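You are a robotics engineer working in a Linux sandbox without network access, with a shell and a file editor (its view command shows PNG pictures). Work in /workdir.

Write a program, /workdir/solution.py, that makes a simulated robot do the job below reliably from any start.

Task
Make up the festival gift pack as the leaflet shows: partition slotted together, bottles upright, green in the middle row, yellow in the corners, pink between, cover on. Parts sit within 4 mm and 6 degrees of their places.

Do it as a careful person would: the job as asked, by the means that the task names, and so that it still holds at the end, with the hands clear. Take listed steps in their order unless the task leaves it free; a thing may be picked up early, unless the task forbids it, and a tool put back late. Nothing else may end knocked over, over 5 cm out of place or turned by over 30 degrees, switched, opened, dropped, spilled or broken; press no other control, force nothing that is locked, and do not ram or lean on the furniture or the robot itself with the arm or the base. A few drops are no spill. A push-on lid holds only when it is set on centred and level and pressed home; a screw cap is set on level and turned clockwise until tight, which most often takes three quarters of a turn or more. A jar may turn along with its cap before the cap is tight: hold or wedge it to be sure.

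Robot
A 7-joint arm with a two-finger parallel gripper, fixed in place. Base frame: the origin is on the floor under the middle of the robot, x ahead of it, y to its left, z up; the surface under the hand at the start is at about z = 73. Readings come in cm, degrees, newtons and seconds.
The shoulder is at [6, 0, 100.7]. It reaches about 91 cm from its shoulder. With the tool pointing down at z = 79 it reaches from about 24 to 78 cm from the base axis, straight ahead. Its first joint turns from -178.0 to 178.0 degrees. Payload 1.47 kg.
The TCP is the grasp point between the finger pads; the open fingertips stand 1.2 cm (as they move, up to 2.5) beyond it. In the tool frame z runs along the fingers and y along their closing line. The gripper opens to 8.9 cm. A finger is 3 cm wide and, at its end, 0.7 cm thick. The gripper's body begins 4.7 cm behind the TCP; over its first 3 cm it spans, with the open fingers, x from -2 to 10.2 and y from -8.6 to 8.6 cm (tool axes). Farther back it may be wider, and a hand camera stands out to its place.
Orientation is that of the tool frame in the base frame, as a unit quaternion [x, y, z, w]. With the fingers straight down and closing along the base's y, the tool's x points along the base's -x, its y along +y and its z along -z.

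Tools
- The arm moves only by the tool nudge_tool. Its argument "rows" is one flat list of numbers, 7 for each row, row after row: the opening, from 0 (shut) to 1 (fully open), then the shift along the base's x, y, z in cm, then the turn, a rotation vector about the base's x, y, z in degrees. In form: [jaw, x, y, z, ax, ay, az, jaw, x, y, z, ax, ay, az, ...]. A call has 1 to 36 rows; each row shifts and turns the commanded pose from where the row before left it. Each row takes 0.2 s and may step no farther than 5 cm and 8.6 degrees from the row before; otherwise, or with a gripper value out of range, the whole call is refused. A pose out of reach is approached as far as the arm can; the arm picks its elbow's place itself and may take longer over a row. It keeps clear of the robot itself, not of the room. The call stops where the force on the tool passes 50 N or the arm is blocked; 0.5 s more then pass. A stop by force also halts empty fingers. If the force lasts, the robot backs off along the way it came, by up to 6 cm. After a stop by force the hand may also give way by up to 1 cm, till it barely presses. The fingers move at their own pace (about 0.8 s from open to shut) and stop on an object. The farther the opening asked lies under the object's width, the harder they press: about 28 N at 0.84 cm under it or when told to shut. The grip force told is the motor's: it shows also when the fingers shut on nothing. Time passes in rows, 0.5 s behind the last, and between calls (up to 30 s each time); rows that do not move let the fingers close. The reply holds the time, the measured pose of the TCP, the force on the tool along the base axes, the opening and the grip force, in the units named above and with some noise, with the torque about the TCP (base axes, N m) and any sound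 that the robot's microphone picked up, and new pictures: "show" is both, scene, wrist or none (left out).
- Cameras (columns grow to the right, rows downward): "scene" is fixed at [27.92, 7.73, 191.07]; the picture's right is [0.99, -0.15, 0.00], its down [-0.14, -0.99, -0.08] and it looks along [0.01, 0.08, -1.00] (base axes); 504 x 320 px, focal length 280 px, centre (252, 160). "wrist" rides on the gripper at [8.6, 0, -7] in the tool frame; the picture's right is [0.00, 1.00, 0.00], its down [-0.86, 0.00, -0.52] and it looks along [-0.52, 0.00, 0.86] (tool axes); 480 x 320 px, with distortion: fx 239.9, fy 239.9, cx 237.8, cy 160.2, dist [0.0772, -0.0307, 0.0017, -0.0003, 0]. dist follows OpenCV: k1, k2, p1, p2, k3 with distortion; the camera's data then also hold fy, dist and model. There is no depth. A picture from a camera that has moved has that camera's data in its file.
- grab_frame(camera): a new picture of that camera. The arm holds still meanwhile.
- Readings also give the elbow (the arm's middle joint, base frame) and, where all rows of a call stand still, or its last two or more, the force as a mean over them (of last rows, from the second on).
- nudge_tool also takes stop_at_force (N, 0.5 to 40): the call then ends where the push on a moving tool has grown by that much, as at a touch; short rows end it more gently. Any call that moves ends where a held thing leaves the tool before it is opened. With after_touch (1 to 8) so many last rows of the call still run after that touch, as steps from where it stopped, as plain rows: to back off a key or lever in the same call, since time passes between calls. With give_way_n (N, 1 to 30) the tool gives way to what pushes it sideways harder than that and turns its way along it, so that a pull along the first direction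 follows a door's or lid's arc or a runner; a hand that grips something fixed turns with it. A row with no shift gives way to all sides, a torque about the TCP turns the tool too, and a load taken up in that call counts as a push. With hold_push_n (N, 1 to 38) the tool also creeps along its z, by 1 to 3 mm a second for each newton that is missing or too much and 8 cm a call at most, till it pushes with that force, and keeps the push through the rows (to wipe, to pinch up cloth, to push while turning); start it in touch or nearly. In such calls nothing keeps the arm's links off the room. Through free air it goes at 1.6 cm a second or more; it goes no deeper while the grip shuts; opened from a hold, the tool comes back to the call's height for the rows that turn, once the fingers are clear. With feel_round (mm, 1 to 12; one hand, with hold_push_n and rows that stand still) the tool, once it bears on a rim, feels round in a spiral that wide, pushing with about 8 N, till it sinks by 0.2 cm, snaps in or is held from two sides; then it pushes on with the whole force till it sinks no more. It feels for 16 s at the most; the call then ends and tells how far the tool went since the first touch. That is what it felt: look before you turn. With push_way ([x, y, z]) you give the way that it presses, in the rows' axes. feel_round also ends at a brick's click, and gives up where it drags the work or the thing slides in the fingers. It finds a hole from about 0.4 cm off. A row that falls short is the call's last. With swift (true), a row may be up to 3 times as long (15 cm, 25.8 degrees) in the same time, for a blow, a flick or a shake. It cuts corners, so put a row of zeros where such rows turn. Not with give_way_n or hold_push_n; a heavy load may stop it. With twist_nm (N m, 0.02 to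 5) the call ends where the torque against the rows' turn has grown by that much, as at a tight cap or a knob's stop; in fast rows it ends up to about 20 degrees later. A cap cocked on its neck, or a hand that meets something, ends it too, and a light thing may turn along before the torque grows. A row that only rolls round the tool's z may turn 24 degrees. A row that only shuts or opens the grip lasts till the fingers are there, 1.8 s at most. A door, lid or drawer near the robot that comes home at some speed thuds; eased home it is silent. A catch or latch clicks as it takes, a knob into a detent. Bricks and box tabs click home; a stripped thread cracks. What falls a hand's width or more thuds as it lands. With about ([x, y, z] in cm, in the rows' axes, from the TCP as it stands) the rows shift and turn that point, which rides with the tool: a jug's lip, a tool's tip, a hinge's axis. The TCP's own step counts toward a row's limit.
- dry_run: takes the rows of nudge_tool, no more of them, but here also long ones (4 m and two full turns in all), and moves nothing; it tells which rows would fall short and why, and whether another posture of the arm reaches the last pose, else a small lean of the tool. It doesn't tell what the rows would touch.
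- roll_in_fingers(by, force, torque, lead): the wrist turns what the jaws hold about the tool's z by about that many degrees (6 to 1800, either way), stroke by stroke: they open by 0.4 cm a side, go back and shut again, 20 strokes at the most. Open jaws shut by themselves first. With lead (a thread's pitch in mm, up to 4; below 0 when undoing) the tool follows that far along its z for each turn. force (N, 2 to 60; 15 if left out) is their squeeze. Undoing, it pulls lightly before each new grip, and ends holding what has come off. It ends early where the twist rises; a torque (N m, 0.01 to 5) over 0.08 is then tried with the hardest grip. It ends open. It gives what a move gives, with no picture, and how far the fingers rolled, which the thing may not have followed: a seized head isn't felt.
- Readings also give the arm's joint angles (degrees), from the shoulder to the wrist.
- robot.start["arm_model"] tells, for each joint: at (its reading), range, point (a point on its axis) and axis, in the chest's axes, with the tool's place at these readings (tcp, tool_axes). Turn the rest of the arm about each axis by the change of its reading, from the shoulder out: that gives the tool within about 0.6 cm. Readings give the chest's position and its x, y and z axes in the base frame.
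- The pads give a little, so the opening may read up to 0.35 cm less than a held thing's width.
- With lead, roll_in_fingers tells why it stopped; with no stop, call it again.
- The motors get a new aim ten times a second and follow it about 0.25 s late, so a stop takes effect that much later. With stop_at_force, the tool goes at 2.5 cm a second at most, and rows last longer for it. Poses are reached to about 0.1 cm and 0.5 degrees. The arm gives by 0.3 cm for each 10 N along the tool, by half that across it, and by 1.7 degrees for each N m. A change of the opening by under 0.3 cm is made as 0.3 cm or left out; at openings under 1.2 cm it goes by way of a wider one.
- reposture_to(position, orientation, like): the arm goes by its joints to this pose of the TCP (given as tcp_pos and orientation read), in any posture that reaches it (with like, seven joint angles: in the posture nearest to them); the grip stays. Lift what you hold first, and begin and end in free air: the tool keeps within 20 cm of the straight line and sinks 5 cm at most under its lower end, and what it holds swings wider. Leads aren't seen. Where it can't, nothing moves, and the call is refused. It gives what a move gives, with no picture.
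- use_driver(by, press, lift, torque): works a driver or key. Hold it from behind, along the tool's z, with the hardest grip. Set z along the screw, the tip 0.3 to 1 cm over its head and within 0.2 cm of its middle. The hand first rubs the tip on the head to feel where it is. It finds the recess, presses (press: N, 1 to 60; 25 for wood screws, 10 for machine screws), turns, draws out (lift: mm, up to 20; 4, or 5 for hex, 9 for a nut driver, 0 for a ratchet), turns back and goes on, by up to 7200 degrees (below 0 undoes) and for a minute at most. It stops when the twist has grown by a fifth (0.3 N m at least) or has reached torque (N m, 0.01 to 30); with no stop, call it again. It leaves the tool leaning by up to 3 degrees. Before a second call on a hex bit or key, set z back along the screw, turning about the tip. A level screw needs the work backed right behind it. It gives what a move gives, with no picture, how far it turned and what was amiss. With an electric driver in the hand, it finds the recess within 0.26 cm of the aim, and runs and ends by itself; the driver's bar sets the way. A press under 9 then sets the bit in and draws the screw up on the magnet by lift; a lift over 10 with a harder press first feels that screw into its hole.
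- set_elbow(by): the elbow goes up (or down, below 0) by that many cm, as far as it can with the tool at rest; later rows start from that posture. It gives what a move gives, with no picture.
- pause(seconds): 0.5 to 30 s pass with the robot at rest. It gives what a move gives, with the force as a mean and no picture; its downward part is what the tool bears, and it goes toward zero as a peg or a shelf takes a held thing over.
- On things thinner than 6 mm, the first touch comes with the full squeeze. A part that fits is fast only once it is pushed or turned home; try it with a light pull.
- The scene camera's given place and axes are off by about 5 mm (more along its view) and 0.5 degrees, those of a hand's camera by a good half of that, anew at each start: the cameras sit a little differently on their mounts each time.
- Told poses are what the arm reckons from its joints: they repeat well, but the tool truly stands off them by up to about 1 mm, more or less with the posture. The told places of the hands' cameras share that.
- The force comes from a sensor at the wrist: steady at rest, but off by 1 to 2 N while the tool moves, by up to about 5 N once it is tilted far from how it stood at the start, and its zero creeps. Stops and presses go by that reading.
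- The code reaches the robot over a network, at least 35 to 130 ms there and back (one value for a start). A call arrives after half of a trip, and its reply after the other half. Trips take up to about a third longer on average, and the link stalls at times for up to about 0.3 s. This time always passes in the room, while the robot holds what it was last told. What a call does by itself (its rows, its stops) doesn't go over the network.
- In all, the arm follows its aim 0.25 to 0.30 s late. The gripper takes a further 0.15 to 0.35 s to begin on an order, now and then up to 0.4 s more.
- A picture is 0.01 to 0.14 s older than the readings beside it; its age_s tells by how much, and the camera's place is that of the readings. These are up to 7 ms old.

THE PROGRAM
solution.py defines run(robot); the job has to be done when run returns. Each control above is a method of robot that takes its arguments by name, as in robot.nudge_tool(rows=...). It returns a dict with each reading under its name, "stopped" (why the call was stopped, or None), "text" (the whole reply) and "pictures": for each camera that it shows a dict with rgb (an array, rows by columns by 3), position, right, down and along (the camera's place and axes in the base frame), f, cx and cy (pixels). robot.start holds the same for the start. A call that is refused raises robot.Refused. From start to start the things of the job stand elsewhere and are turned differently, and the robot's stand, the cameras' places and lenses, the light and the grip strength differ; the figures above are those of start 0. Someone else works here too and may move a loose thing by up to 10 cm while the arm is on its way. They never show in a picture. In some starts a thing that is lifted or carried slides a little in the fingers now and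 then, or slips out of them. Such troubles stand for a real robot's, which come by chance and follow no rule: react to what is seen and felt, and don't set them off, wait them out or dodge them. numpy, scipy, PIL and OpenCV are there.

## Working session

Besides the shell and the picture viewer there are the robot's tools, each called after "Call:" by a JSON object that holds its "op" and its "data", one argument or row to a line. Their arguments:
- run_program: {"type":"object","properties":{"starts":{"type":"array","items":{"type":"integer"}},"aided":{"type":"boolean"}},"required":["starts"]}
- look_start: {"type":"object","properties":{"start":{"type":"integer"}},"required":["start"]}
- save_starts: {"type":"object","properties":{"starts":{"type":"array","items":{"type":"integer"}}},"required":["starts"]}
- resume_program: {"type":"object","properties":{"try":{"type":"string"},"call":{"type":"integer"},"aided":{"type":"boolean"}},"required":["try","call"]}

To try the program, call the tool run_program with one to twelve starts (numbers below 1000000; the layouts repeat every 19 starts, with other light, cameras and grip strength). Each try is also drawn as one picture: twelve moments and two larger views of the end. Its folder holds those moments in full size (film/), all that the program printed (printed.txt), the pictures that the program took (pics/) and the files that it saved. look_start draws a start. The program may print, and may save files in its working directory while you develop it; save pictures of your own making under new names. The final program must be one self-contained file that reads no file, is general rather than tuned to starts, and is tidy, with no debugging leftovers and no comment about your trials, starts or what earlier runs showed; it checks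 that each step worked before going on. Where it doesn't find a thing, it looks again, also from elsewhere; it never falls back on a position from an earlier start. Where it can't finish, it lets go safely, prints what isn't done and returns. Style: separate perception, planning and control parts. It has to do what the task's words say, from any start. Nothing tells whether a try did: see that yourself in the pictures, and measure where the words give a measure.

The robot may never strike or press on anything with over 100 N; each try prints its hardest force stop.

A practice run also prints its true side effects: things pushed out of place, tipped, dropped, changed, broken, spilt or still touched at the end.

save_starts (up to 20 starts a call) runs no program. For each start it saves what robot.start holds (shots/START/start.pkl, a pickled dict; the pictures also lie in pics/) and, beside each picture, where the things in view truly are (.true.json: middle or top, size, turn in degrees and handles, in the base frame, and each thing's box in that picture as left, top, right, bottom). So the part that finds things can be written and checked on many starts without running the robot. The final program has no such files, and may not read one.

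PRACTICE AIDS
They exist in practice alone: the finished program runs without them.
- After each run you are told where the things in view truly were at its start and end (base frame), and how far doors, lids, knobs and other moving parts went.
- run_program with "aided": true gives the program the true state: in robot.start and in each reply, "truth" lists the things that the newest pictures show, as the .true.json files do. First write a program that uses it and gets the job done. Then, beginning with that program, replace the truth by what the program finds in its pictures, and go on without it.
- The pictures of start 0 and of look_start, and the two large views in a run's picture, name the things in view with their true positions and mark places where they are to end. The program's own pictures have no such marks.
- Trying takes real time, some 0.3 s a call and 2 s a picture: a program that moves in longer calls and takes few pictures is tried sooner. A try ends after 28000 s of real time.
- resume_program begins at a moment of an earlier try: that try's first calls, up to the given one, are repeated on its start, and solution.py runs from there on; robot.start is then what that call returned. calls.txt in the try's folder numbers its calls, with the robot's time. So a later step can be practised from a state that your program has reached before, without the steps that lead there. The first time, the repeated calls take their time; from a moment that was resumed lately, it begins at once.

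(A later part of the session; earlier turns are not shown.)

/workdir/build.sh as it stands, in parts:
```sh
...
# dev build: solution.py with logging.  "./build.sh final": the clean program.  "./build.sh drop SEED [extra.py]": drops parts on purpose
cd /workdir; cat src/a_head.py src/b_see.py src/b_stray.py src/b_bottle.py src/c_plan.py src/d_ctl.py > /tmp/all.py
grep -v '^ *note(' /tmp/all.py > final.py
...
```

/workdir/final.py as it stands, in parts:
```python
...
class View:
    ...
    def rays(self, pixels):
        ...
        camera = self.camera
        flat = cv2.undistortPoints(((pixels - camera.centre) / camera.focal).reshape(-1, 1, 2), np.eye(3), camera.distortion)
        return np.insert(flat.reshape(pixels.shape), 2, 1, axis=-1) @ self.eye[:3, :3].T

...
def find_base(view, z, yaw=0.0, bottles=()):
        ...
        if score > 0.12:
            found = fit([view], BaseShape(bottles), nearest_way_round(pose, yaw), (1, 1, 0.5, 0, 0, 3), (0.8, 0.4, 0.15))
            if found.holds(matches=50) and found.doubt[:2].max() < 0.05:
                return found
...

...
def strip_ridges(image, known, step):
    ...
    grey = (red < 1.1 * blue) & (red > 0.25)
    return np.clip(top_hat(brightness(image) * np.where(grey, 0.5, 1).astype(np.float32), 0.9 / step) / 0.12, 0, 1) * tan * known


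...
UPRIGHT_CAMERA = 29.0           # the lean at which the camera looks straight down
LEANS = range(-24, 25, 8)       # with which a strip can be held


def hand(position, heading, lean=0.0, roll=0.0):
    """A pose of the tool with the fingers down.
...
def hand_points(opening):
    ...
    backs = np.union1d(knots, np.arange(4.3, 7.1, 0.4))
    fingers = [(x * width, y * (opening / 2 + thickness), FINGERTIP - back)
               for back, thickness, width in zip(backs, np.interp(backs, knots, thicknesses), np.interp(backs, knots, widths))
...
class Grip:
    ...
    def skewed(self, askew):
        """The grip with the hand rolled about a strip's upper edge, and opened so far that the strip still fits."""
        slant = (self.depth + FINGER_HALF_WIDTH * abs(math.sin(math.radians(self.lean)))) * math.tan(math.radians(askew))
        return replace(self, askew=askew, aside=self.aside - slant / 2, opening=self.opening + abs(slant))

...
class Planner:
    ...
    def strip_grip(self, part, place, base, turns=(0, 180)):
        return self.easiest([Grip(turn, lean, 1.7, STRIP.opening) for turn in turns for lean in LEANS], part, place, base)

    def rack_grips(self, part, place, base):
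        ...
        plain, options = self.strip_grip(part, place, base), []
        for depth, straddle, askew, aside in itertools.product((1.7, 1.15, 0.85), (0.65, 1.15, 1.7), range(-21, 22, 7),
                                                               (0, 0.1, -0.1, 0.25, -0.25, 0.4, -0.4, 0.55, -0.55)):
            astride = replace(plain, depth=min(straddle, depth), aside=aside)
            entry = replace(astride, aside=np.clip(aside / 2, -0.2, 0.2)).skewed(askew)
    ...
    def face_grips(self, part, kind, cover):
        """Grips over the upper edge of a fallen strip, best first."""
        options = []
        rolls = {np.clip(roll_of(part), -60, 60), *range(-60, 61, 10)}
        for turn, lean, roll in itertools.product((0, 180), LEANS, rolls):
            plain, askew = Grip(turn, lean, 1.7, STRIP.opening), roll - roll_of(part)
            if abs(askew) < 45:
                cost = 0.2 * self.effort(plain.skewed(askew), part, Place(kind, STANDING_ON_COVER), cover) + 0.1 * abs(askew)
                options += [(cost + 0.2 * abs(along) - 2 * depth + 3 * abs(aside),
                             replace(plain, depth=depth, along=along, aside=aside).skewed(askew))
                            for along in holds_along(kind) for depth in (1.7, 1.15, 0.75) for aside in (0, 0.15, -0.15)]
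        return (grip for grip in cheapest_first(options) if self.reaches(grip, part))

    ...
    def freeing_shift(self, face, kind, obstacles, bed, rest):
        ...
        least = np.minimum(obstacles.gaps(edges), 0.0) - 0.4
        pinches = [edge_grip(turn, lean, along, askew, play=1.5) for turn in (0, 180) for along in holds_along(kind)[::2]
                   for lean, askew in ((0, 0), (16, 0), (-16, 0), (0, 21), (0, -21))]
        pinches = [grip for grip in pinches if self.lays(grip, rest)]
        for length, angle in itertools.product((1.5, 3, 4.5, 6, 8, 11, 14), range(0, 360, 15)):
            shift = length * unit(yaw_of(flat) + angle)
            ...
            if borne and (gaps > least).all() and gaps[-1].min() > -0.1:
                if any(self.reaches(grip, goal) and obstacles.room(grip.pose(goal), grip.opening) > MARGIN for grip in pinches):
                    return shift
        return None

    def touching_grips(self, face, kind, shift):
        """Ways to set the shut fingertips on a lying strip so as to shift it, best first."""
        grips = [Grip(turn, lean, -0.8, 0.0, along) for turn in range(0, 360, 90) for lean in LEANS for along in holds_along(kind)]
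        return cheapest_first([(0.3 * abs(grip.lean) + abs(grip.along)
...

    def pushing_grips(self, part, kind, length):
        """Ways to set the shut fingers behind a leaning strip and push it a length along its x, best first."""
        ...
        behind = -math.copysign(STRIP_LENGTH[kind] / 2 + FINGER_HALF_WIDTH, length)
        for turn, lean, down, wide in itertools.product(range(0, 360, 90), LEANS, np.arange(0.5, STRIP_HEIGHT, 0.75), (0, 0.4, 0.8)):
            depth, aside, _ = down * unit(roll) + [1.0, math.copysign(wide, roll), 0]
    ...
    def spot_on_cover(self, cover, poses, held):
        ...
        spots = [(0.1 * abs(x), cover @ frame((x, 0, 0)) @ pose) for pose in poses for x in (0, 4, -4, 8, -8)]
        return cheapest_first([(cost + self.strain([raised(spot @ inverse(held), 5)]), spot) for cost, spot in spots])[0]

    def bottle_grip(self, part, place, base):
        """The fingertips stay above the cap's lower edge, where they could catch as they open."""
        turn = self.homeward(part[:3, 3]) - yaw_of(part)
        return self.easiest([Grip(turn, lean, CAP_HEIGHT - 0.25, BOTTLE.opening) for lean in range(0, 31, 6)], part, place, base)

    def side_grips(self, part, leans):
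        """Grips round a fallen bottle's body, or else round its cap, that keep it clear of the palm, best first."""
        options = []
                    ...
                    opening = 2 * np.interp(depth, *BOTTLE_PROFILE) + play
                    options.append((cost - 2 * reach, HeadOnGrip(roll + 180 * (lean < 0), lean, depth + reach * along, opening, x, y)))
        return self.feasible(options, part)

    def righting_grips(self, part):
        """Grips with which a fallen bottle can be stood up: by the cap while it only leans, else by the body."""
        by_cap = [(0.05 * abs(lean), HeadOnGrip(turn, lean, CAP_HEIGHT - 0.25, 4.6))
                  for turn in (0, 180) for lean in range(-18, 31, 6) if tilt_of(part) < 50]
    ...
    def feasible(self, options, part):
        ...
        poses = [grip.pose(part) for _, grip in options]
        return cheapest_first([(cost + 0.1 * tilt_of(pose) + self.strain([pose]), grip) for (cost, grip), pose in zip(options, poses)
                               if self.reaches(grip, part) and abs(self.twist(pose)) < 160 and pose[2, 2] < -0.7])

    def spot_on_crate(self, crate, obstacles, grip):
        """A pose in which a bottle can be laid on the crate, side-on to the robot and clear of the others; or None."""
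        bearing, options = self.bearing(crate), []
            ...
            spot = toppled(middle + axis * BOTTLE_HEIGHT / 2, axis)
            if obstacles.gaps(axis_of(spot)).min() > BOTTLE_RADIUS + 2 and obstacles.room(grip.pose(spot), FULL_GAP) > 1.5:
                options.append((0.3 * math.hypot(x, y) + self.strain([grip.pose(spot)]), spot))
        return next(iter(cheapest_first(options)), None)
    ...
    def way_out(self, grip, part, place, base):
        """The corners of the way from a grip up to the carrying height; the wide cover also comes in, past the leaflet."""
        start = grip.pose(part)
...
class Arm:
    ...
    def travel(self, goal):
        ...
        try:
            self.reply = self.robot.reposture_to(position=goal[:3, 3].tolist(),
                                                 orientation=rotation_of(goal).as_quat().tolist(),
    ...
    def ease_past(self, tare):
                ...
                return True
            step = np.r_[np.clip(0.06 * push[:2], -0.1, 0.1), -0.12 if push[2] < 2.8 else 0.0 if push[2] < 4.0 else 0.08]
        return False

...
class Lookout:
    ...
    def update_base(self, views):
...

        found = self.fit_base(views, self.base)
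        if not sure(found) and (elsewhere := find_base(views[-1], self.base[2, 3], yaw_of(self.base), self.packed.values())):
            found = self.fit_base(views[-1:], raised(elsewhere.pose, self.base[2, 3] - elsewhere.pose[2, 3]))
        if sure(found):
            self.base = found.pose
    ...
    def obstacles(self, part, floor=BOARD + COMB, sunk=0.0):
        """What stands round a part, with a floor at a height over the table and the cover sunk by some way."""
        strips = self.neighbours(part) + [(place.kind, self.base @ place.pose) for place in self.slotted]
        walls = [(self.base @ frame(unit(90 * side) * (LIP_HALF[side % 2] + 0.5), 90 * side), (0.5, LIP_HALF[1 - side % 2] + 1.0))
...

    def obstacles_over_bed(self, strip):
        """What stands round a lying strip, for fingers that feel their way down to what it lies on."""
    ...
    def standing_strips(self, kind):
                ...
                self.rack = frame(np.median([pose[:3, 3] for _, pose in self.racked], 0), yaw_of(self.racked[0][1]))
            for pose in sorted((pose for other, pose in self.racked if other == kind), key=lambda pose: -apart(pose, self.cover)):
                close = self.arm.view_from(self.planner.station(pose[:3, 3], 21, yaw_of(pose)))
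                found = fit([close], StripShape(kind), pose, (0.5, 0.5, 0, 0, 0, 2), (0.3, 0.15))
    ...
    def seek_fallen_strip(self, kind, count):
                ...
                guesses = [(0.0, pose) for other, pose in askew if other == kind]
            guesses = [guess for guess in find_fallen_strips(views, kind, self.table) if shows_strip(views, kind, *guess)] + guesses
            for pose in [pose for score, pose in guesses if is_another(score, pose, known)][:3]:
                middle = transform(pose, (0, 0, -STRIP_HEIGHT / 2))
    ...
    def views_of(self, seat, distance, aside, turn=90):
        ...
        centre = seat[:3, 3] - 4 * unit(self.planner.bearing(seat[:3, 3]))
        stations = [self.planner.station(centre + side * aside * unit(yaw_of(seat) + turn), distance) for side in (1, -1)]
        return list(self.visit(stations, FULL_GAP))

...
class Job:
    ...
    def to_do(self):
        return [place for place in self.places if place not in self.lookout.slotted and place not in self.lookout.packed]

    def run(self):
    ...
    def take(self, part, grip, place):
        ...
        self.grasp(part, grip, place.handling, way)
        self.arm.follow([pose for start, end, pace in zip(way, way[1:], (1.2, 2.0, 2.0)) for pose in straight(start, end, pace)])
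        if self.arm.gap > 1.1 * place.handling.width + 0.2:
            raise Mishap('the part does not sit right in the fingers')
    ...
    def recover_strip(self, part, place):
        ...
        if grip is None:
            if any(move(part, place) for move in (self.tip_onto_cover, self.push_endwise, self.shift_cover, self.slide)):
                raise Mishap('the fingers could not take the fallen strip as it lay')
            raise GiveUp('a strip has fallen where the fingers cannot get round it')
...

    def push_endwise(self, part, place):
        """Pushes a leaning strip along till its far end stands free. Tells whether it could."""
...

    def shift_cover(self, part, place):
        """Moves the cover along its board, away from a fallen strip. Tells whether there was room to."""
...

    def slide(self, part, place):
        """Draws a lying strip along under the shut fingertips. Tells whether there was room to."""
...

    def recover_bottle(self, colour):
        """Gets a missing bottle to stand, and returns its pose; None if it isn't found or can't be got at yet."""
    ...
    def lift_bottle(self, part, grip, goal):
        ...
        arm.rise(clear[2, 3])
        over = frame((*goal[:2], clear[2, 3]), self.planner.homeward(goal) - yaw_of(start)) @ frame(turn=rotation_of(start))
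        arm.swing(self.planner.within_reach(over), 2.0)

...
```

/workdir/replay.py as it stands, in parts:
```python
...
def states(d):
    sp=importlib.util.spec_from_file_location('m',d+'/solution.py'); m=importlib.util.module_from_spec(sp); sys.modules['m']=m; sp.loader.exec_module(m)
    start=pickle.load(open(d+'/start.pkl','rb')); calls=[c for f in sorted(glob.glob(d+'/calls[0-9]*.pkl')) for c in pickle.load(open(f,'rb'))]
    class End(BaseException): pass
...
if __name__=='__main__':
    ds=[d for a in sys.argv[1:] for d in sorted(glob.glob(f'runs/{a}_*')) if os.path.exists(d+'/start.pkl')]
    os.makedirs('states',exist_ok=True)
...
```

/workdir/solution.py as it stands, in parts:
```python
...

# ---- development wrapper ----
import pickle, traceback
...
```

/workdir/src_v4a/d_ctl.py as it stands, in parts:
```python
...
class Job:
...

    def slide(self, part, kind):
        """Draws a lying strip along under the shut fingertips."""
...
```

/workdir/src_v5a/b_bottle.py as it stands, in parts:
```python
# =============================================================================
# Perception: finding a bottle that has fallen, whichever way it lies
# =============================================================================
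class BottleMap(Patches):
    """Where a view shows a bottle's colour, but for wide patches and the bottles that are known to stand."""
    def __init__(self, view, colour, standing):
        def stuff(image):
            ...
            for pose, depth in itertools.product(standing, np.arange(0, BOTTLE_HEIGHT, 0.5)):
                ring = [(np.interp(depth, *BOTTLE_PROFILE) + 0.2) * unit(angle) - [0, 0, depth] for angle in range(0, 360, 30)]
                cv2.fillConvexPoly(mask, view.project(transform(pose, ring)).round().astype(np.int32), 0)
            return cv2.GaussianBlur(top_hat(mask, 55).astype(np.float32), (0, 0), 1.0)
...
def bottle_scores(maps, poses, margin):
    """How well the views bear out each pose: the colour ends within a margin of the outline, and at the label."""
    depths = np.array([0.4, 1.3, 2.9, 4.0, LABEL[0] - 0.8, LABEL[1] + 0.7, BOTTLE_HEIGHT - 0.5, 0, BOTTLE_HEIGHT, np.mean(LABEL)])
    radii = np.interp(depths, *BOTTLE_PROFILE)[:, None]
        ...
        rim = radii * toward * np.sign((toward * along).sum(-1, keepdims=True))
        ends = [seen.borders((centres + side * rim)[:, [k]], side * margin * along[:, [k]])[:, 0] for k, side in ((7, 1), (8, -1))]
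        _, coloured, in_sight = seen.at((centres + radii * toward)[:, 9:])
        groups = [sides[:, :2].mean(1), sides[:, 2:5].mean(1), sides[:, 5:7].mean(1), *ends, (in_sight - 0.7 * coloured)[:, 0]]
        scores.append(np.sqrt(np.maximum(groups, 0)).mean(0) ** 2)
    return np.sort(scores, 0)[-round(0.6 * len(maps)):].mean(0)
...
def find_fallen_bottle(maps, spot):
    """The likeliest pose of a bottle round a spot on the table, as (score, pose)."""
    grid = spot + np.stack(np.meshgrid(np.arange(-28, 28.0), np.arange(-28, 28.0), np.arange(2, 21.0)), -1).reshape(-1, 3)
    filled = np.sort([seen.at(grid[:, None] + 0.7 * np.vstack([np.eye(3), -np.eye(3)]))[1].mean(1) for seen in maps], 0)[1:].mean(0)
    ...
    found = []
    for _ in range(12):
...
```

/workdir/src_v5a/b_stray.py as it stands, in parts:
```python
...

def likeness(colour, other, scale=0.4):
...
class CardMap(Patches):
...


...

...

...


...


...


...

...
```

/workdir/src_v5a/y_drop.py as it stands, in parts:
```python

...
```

```bash
cd /workdir; cat > e_tmp.py <<'E'
from ed import *
S='src/b_stray.py'; T='src/b_bottle.py'
# ---- b_see
sub(B,"""        flat = cv2.undistortPoints(((pixels - camera.centre) / camera.focal).reshape(-1, 1, 2), np.eye(3), camera.distortion)
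""","""        bent = (pixels - camera.centre) / camera.focal
        flat = cv2.undistortPoints(bent.reshape(-1, 1, 2), np.eye(3), camera.distortion)
""")
sub(B,"""            found = fit([view], BaseShape(bottles), nearest_way_round(pose, yaw), (1, 1, 0.5, 0, 0, 3), (0.8, 0.4, 0.15))
""","""            guess = nearest_way_round(pose, yaw)
            found = fit([view], BaseShape(bottles), guess, (1, 1, 0.5, 0, 0, 3), (0.8, 0.4, 0.15))
""")
sub(B,"""    return np.clip(top_hat(brightness(image) * np.where(grey, 0.5, 1).astype(np.float32), 0.9 / step) / 0.12, 0, 1) * tan * known
""","""    light = brightness(image) * np.where(grey, 0.5, 1).astype(np.float32)
    return np.clip(top_hat(light, 0.9 / step) / 0.12, 0, 1) * tan * known
""")
# ---- b_stray
sub(S,"""# =============================================================================
# Perception: finding a strip that has fallen, whichever way it lies
# =============================================================================
class Patches:""","""# =============================================================================
# Perception: trying poses against the colours in several views
# =============================================================================
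class Patches:""")
sub(S,"""def likeness(colour, other, scale=0.4):""","""# =============================================================================
# Perception: finding a strip that has fallen, whichever way it lies
# =============================================================================
def likeness(colour, other, scale=0.4):""")
sub(S,"""        return self.view.rays(ends[(np.linalg.norm(ends[:, 0] - ends[:, 1], axis=1) > 16) & (sample(near, ends.mean(1)) > 0.5)])
""","""        long_enough = np.linalg.norm(ends[:, 0] - ends[:, 1], axis=1) > 16
        return self.view.rays(ends[long_enough & (sample(near, ends.mean(1)) > 0.5)])
""")
sub(S,"""        scores.append(np.max([seen.borders(points - side * aside, points + side * aside).mean(1) for side in (1, -1)], 0))
""","""        sides = [seen.borders(points - side * aside, points + side * aside).mean(1) for side in (1, -1)]
        scores.append(np.max(sides, 0))
""")
sub(S,"""        lines = lines[(np.abs(lines[..., 2] - table - 6) < 6.5).all(1) & (length < 21.5) & (np.abs(along[:, 2]) < 0.6 * length)]
""","""        over_table = (np.abs(lines[..., 2] - table - 6) < 6.5).all(1)
        lines = lines[over_table & (length < 21.5) & (np.abs(along[:, 2]) < 0.6 * length)]
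""")
sub(S,"""    moves = small_moves(np.array([(x, 0, 0, roll, 0, 0) for x in np.arange(-room, room, 0.35) for roll in range(-120, 121, 12)]))
""","""    moves = small_moves(np.array([(x, 0, 0, roll, 0, 0)
                                  for x in np.arange(-room, room, 0.35) for roll in range(-120, 121, 12)]))
""")
sub(S,"""    groups.append([((x - side * 0.23, 0, z + dz), (side, 0, 0)) for x, z in slots for side in (1, -1) for dz in (-0.9, 0, 0.9)])
""","""    groups.append([((x - side * 0.23, 0, z + dz), (side, 0, 0))
                   for x, z in slots for side in (1, -1) for dz in (-0.9, 0, 0.9)])
""")
sub(S,"""        scores[(np.linalg.norm(middles - middles[best], axis=1) < 1.5) & (poses[:, :3, 2] @ poses[best, :3, 2] > 0.8)] = 0
""","""        close_by = np.linalg.norm(middles - middles[best], axis=1) < 1.5
        scores[close_by & (poses[:, :3, 2] @ poses[best, :3, 2] > 0.8)] = 0
""")
sub(S,"""EDGE_SLACK = (0, 0.2, 0.3, 0, 1, 1)
""","""def fit_upper_edge(views, kind, guess):
    return fit(views, StripShape(kind), guess, (0, 0.2, 0.3, 0, 1, 1), (0.3, 0.15))
""")
sub(S,"edge = fit(views, StripShape(kind), pose, EDGE_SLACK, (0.3, 0.15))","edge = fit_upper_edge(views, kind, pose)")
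sub(S,"fit(views, StripShape(kind), pose, EDGE_SLACK, (0.3, 0.15)).holds(0.7)","fit_upper_edge(views, kind, pose).holds(0.7)")
sub(S,'''"""Whether a strip is none of those known: no long edge of it lies on an upper edge of theirs, or it clearly leans."""''',
 '''"""Whether a strip is none of those known: it clearly leans, or no long edge of it is an upper edge of theirs."""''')
sub(S,"""    return not any((np.linalg.norm(transform(inverse(other) @ pose, edges)[..., 1:], axis=2) < 0.5).all(1).any() for other in known)
""","""    offsets = [np.linalg.norm(transform(inverse(other) @ pose, edges)[..., 1:], axis=2) for other in known]
    return not any((offset < 0.5).all(1).any() for offset in offsets)
""")
# ---- b_bottle
sub(T,"""                ring = [(np.interp(depth, *BOTTLE_PROFILE) + 0.2) * unit(angle) - [0, 0, depth] for angle in range(0, 360, 30)]
""","""                radius = np.interp(depth, *BOTTLE_PROFILE) + 0.2
                ring = [radius * unit(angle) - [0, 0, depth] for angle in range(0, 360, 30)]
""")
span(T,"    depths = np.array([0.4, 1.3","    radii = ","""    cap, shoulder, body = [0.4, 1.3], [2.9, 4.0, LABEL[0] - 0.8], [LABEL[1] + 0.7, BOTTLE_HEIGHT - 0.5]
    depths = np.array(cap + shoulder + body + [0, BOTTLE_HEIGHT, np.mean(LABEL)])
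""")
sub(T,"""        ends = [seen.borders((centres + side * rim)[:, [k]], side * margin * along[:, [k]])[:, 0] for k, side in ((7, 1), (8, -1))]
""","""        ends = [seen.borders((centres + side * rim)[:, [k]], side * margin * along[:, [k]])[:, 0]
                for k, side in ((7, 1), (8, -1))]
""")
sub(T,"""        groups = [sides[:, :2].mean(1), sides[:, 2:5].mean(1), sides[:, 5:7].mean(1), *ends, (in_sight - 0.7 * coloured)[:, 0]]
""","""        label = (in_sight - 0.7 * coloured)[:, 0]
        groups = [sides[:, :2].mean(1), sides[:, 2:5].mean(1), sides[:, 5:7].mean(1), *ends, label]
""")
span(T,"    grid = spot + ","    found = []","""    level, heights = np.arange(-28, 28.0), np.arange(2, 21.0)
    grid = spot + np.stack(np.meshgrid(level, level, heights), -1).reshape(-1, 3)
    balls = grid[:, None] + 0.7 * np.vstack([np.eye(3), -np.eye(3)])
    filled = np.sort([seen.at(balls)[1].mean(1) for seen in maps], 0)[1:].mean(0)
    leans = small_moves(np.array([(0, 0, 0, *tilt * unit(angle))
                                  for tilt in range(0, 121, 12) for angle in range(0, 360, 12)]))
""")
# ---- c_plan
span(C,"    fingers = [(x * width","    body = ","""    sections = zip(backs, np.interp(backs, knots, thicknesses), np.interp(backs, knots, widths))
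    fingers = [(x * width, y * (opening / 2 + thickness), FINGERTIP - back)
               for back, thickness, width in sections for x in (-1, 0, 1) for y in np.linspace(-1, 1, 25)]
""")
sub(C,"""        slant = (self.depth + FINGER_HALF_WIDTH * abs(math.sin(math.radians(self.lean)))) * math.tan(math.radians(askew))
""","""        deepest = self.depth + FINGER_HALF_WIDTH * abs(math.sin(math.radians(self.lean)))
        slant = deepest * math.tan(math.radians(askew))
""")
sub(C,"""        return self.easiest([Grip(turn, lean, 1.7, STRIP.opening) for turn in turns for lean in LEANS], part, place, base)
""","""        grips = [Grip(turn, lean, STRIP_DEPTH, STRIP.opening) for turn in turns for lean in LEANS]
        return self.easiest(grips, part, place, base)
""")
sub(C,"""LEANS = range(-24, 25, 8)       # with which a strip can be held
""","""LEANS = range(-24, 25, 8)       # with which a strip can be held
STRIP_DEPTH = 1.7               # of the fingertips under a strip's upper edge, where there is room
CAP_DEPTH = CAP_HEIGHT - 0.25   # they stay above the cap's lower edge, where they could catch as they open
""")
span(C,"        for depth, straddle, askew, aside in itertools","            astride = ","""        depths, straddles = (STRIP_DEPTH, 1.15, 0.85), (0.65, 1.15, STRIP_DEPTH)
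        asides = (0, 0.1, -0.1, 0.25, -0.25, 0.4, -0.4, 0.55, -0.55)
        for depth, straddle, askew, aside in itertools.product(depths, straddles, range(-21, 22, 7), asides):
""")
span(C,"        options = []\n        rolls = {","        return (grip for grip in cheapest_first(options) if self.reaches(grip, part))","""        options, stand = [], Place(kind, STANDING_ON_COVER)
        rolls = {np.clip(roll_of(part), -60, 60), *range(-60, 61, 10)}
        holds = list(itertools.product(holds_along(kind), (STRIP_DEPTH, 1.15, 0.75), (0, 0.15, -0.15)))
        for turn, lean, roll in itertools.product((0, 180), LEANS, rolls):
            plain, askew = Grip(turn, lean, STRIP_DEPTH, STRIP.opening), roll - roll_of(part)
            if abs(askew) < 45:
                cost = 0.2 * self.effort(plain.skewed(askew), part, stand, cover) + 0.1 * abs(askew)
                options += [(cost + 0.2 * abs(along) - 2 * depth + 3 * abs(aside),
                             replace(plain, depth=depth, along=along, aside=aside).skewed(askew))
                            for along, depth, aside in holds]
""")
sub(C,"""        pinches = [edge_grip(turn, lean, along, askew, play=1.5) for turn in (0, 180) for along in holds_along(kind)[::2]
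                   for lean, askew in ((0, 0), (16, 0), (-16, 0), (0, 21), (0, -21))]
""","""        pinches = [edge_grip(turn, lean, along, askew, play=1.5)
                   for turn in (0, 180) for along in holds_along(kind)[::2]
                   for lean, askew in ((0, 0), (16, 0), (-16, 0), (0, 21), (0, -21))]
""")
sub(C,"""                if any(self.reaches(grip, goal) and obstacles.room(grip.pose(goal), grip.opening) > MARGIN for grip in pinches):
""","""                if any(self.reaches(grip, goal) and obstacles.room(grip.pose(goal), grip.opening) > MARGIN
                       for grip in pinches):
""")
span(C,"        grips = [Grip(turn, lean, -0.8, 0.0, along)","    def pushing_grips","""        options = []
        for turn, lean, along in itertools.product(range(0, 360, 90), LEANS, holds_along(kind)):
            grip = Grip(turn, lean, -0.8, 0.0, along)
            strain = self.strain([grip.pose(face), grip.pose(shifted(face, shift))])
            options.append((0.3 * abs(lean) + abs(along) + strain, grip))
        return cheapest_first(options)

""")
span(C,"        for turn, lean, down, wide in","        return (grip for grip in cheapest_first(options) if self.reaches(grip, part))","""        downs = np.arange(0.5, STRIP_HEIGHT, 0.75)
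        for turn, lean, down, wide in itertools.product(range(0, 360, 90), LEANS, downs, (0, 0.4, 0.8)):
            depth, aside, _ = down * unit(roll) + [1.0, math.copysign(wide, roll), 0]
            start, middle, end = (Grip(turn, lean, depth, 0.0, behind + share * length, aside, -roll)
                                  for share in (-0.5, 0.3, 1))
            strain = self.strain([start.pose(part), end.pose(part)])
            options.append((0.1 * abs(lean) + 0.5 * abs(down - 3) + 2 * wide + strain,
                            replace(end, lead_in=(start, middle))))
""")
sub(C,"""        return cheapest_first([(cost + self.strain([raised(spot @ inverse(held), 5)]), spot) for cost, spot in spots])[0]
""","""        options = [(cost + self.strain([raised(spot @ inverse(held), 5)]), spot) for cost, spot in spots]
        return cheapest_first(options)[0]
""")
span(C,'''        """The fingertips stay above the cap's lower''',"    def side_grips","""        turn = self.homeward(part[:3, 3]) - yaw_of(part)
        grips = [Grip(turn, lean, CAP_DEPTH, BOTTLE.opening) for lean in range(0, 31, 6)]
        return self.easiest(grips, part, place, base)

""")
sub(C,"""                    options.append((cost - 2 * reach, HeadOnGrip(roll + 180 * (lean < 0), lean, depth + reach * along, opening, x, y)))
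""","""                    grip = HeadOnGrip(roll + 180 * (lean < 0), lean, depth + reach * along, opening, x, y)
                    options.append((cost - 2 * reach, grip))
""")
sub(C,"HeadOnGrip(turn, lean, CAP_HEIGHT - 0.25, 4.6)","HeadOnGrip(turn, lean, CAP_DEPTH, 4.6)")
span(C,"        return cheapest_first([(cost + 0.1 * tilt_of(pose)","    def spot_on_crate","""        return cheapest_first([(cost + 0.1 * tilt_of(pose) + self.strain([pose]), grip)
                               for (cost, grip), pose in zip(options, poses)
                               if self.reaches(grip, part) and abs(self.twist(pose)) < 160 and pose[2, 2] < -0.7])

""")
sub(C,"""            if obstacles.gaps(axis_of(spot)).min() > BOTTLE_RADIUS + 2 and obstacles.room(grip.pose(spot), FULL_GAP) > 1.5:
""","""            fits_in = obstacles.gaps(axis_of(spot)).min() > BOTTLE_RADIUS + 2
            if fits_in and obstacles.room(grip.pose(spot), FULL_GAP) > 1.5:
""")
sub(C,'''"""The corners of the way from a grip up to the carrying height; the wide cover also comes in, past the leaflet."""''',
'''"""The corners of the way from a grip up to the carrying height. The wide cover also has to miss the leaflet."""''')
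# ---- d_ctl
sub(D,"""            step = np.r_[np.clip(0.06 * push[:2], -0.1, 0.1), -0.12 if push[2] < 2.8 else 0.0 if push[2] < 4.0 else 0.08]
""","""            rise = -0.12 if push[2] < 2.8 else 0.0 if push[2] < 4.0 else 0.08
            step = np.r_[np.clip(0.06 * push[:2], -0.1, 0.1), rise]
""")
sub(D,"""        found = self.fit_base(views, self.base)
        if not sure(found) and (elsewhere := find_base(views[-1], self.base[2, 3], yaw_of(self.base), self.packed.values())):
            found = self.fit_base(views[-1:], raised(elsewhere.pose, self.base[2, 3] - elsewhere.pose[2, 3]))
""","""        found, z = self.fit_base(views, self.base), self.base[2, 3]
        if not sure(found) and (elsewhere := find_base(views[-1], z, yaw_of(self.base), self.packed.values())):
            found = self.fit_base(views[-1:], raised(elsewhere.pose, z - elsewhere.pose[2, 3]))
""")
span(D,"        strips = self.neighbours(part) + ","    def obstacles_over_bed","""        board = self.board()
        tops = [(frame(self.point(part[:3, 3], floor)), (99, 99)), (raised(board, -0.4), BOARD_HALF),
                (raised(self.cover, -sunk), COVER_HALF), (raised(self.cover, KNOB_HEIGHT), (KNOB_RADIUS,) * 2)]
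        combs = [(board @ frame((side * COMB_SPACING / 2, RACK_ON_BOARD, COMB)), COMB_HALF) for side in (1, -1)]
        walls = [(self.base @ frame(unit(90 * side) * (LIP_HALF[side % 2] + 0.5), 90 * side),
                  (0.5, LIP_HALF[1 - side % 2] + 1.0)) for side in range(4)]
        bottles = [(raised(frame(pose[:3, 3], yaw), -depth), (half, 0.45 * half))
                   for _, pose in self.bottles if apart(pose, part) < 30
                   for depth, half in ((0, CAP_RADIUS + 0.3), (3.0, BOTTLE_RADIUS)) for yaw in range(0, 180, 45)]
        standing = self.neighbours(part) + [(place.kind, self.base @ place.pose) for place in self.slotted]
        strips = [(pose, (STRIP_LENGTH[kind] / 2, STRIP_THICKNESS / 2)) for kind, pose in standing]
        return Obstacles(tops + combs + walls + bottles + strips)

""")
sub(D,"""            for pose in sorted((pose for other, pose in self.racked if other == kind), key=lambda pose: -apart(pose, self.cover)):
""","""            poses = [pose for other, pose in self.racked if other == kind]
            for pose in sorted(poses, key=lambda pose: -apart(pose, self.cover)):
""")
sub(D,"""            guesses = [guess for guess in find_fallen_strips(views, kind, self.table) if shows_strip(views, kind, *guess)] + guesses
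""","""            fallen = find_fallen_strips(views, kind, self.table)
            guesses = [guess for guess in fallen if shows_strip(views, kind, *guess)] + guesses
""")
sub(D,"""        stations = [self.planner.station(centre + side * aside * unit(yaw_of(seat) + turn), distance) for side in (1, -1)]
""","""        offset = aside * unit(yaw_of(seat) + turn)
        stations = [self.planner.station(centre + side * offset, distance) for side in (1, -1)]
""")
sub(D,"""        return [place for place in self.places if place not in self.lookout.slotted and place not in self.lookout.packed]
""","""        done = [*self.lookout.slotted, *self.lookout.packed]
        return [place for place in self.places if place not in done]
""")
sub(D,"""        self.arm.follow([pose for start, end, pace in zip(way, way[1:], (1.2, 2.0, 2.0)) for pose in straight(start, end, pace)])
""","""        legs = zip(way, way[1:], (1.2, 2.0, 2.0))
        self.arm.follow([pose for start, end, pace in legs for pose in straight(start, end, pace)])
""")
sub(D,"""            if any(move(part, place) for move in (self.tip_onto_cover, self.push_endwise, self.shift_cover, self.slide)):
""","""            if (self.tip_onto_cover(part, place) or self.push_endwise(part, place.kind)
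                    or self.shift_cover(part) or self.slide(part, place.kind)):
""")
s=open(D).read()
i=s.index("    def push_endwise"); j=s.index("    def recover_bottle")
blk=s[i:j].replace("def push_endwise(self, part, place)","def push_endwise(self, part, kind)").replace("def shift_cover(self, part, place)","def shift_cover(self, part)").replace("def slide(self, part, place)","def slide(self, part, kind)").replace("place.kind","kind")
open(D,'w').write(s[:i]+blk+s[j:])
sub(D,"""        over = frame((*goal[:2], clear[2, 3]), self.planner.homeward(goal) - yaw_of(start)) @ frame(turn=rotation_of(start))
""","""        turn = self.planner.homeward(goal) - yaw_of(start)
        over = frame((*goal[:2], clear[2, 3]), turn) @ frame(turn=rotation_of(start))
""")
E
python e_tmp.py && ./build.sh && awk 'length>120 {print FILENAME": "FNR": "$0}' final.py; python unused.py
cat > same.py <<'E'
"""dev: does the current code make the same calls as src_v5a on recorded replies?"""
import sys,pickle,glob,os,types,io,contextlib,numpy as np
from multiprocessing import Pool
ORDER='a_head b_see b_stray b_bottle c_plan d_ctl'.split()
def calls_of(src,d):
    old=open(d+'/solution.py').read()
    code=''.join(open(f'{src}/{n}.py').read() for n in ORDER)+'\ndef note(*w): pass\n'
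    if '# ---- development: drops' in old: code+=old[old.index('# ---- development: drops'):old.index('# ---- development wrapper')]
    m=types.ModuleType('m'); sys.modules['m']=m; exec(compile(code,src,'exec'),m.__dict__)
    start=pickle.load(open(d+'/start.pkl','rb')); calls=[c for f in sorted(glob.glob(d+'/calls[0-9]*.pkl')) for c in pickle.load(open(f,'rb'))]
    class End(BaseException): pass
    out=[]
    class Fake:
        Refused=type('Refused',(Exception,),{}); k=0
        def __getattr__(s,name):
            def g(**k):
                if s.k>=len(calls): raise End
                if calls[s.k][0]!=name:
                    if name=='reposture_to': raise s.Refused
                    raise End
                out.append(k); s.k+=1; return calls[s.k-1][2]
            return g
    f=Fake(); f.start=start
    try:
        with contextlib.redirect_stdout(io.StringIO()): m.run(f)
    except End: pass
    return out,[c[1] for c in calls]
def eq(a,b): return a.keys()==b.keys() and all(a[k]==b[k] if isinstance(a[k],str) else np.shape(a[k])==np.shape(b[k]) and np.allclose(a[k],b[k],atol=1e-3) for k in a)
def first(a,b): return next((k for k,(x,y) in enumerate(zip(a,b)) if not eq(x,y)),min(len(a),len(b)))
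def job(d):
    new,rec=calls_of('src',d); n=first(new,rec)
    if n==len(rec): return f'{d}: same as recorded, {n}'
    old,_=calls_of(os.environ.get('OLD','src_v5a'),d)
    return f'{d}: recorded {len(rec)}, new=rec to {n}, old=rec to {first(old,rec)}, new=old to {first(new,old)} of {len(new)}/{len(old)}'
if __name__=='__main__':
    ds=[d for a in sys.argv[1:] for d in sorted(glob.glob(f'runs/{a}'))]
    with Pool(2) as p:
        for r in p.imap(job,ds): print(r,flush=True)
E
time OMP_NUM_THREADS=1 python same.py 049_start61 049_start69
```

```text
unused arg edges eye
unused arg edges eye
runs/049_start61: same as recorded, 398
runs/049_start69: same as recorded, 370
real	0m26.464s
user	0m42.770s
sys	0m0.431s
```

```bash
cd /workdir; time OMP_NUM_THREADS=1 python same.py '048_*' '047_*'
```

```text
runs/048_start1: recorded 508, new=rec to 258, old=rec to 258, new=old to 264 of 264/264
runs/048_start12: same as recorded, 305
runs/048_start14: same as recorded, 282
runs/048_start16: same as recorded, 469multiprocessing.pool.RemoteTraceback: 
"""
Traceback (most recent call last):
  File "/workdir/same.py", line 31, in job
    new,rec=calls_of('src',d); n=first(new,rec)
            ~~~~~~~~^^^^^^^^^
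  File "/workdir/same.py", line 25, in calls_of
    with contextlib.redirect_stdout(io.StringIO()): m.run(f)
                                                    ~~~~~^^^
  File "src", line 2507, in run
  File "src", line 2553, in run
  File "src", line 2123, in slot_partition
TypeError: Job.pick_fallen_strip() got an unexpected keyword argument 'patient'
"""

The above exception was the direct cause of the following exception:

Traceback (most recent call last):
  File "/workdir/same.py", line 38, in <module>
    for r in p.imap(job,ds): print(r,flush=True)
             ~~~~~~^^^^^^^^
TypeError: Job.pick_fallen_strip() got an unexpected keyword argument 'patient'

real	2m50.637s
user	4m48.825s
sys	0m2.286s
```

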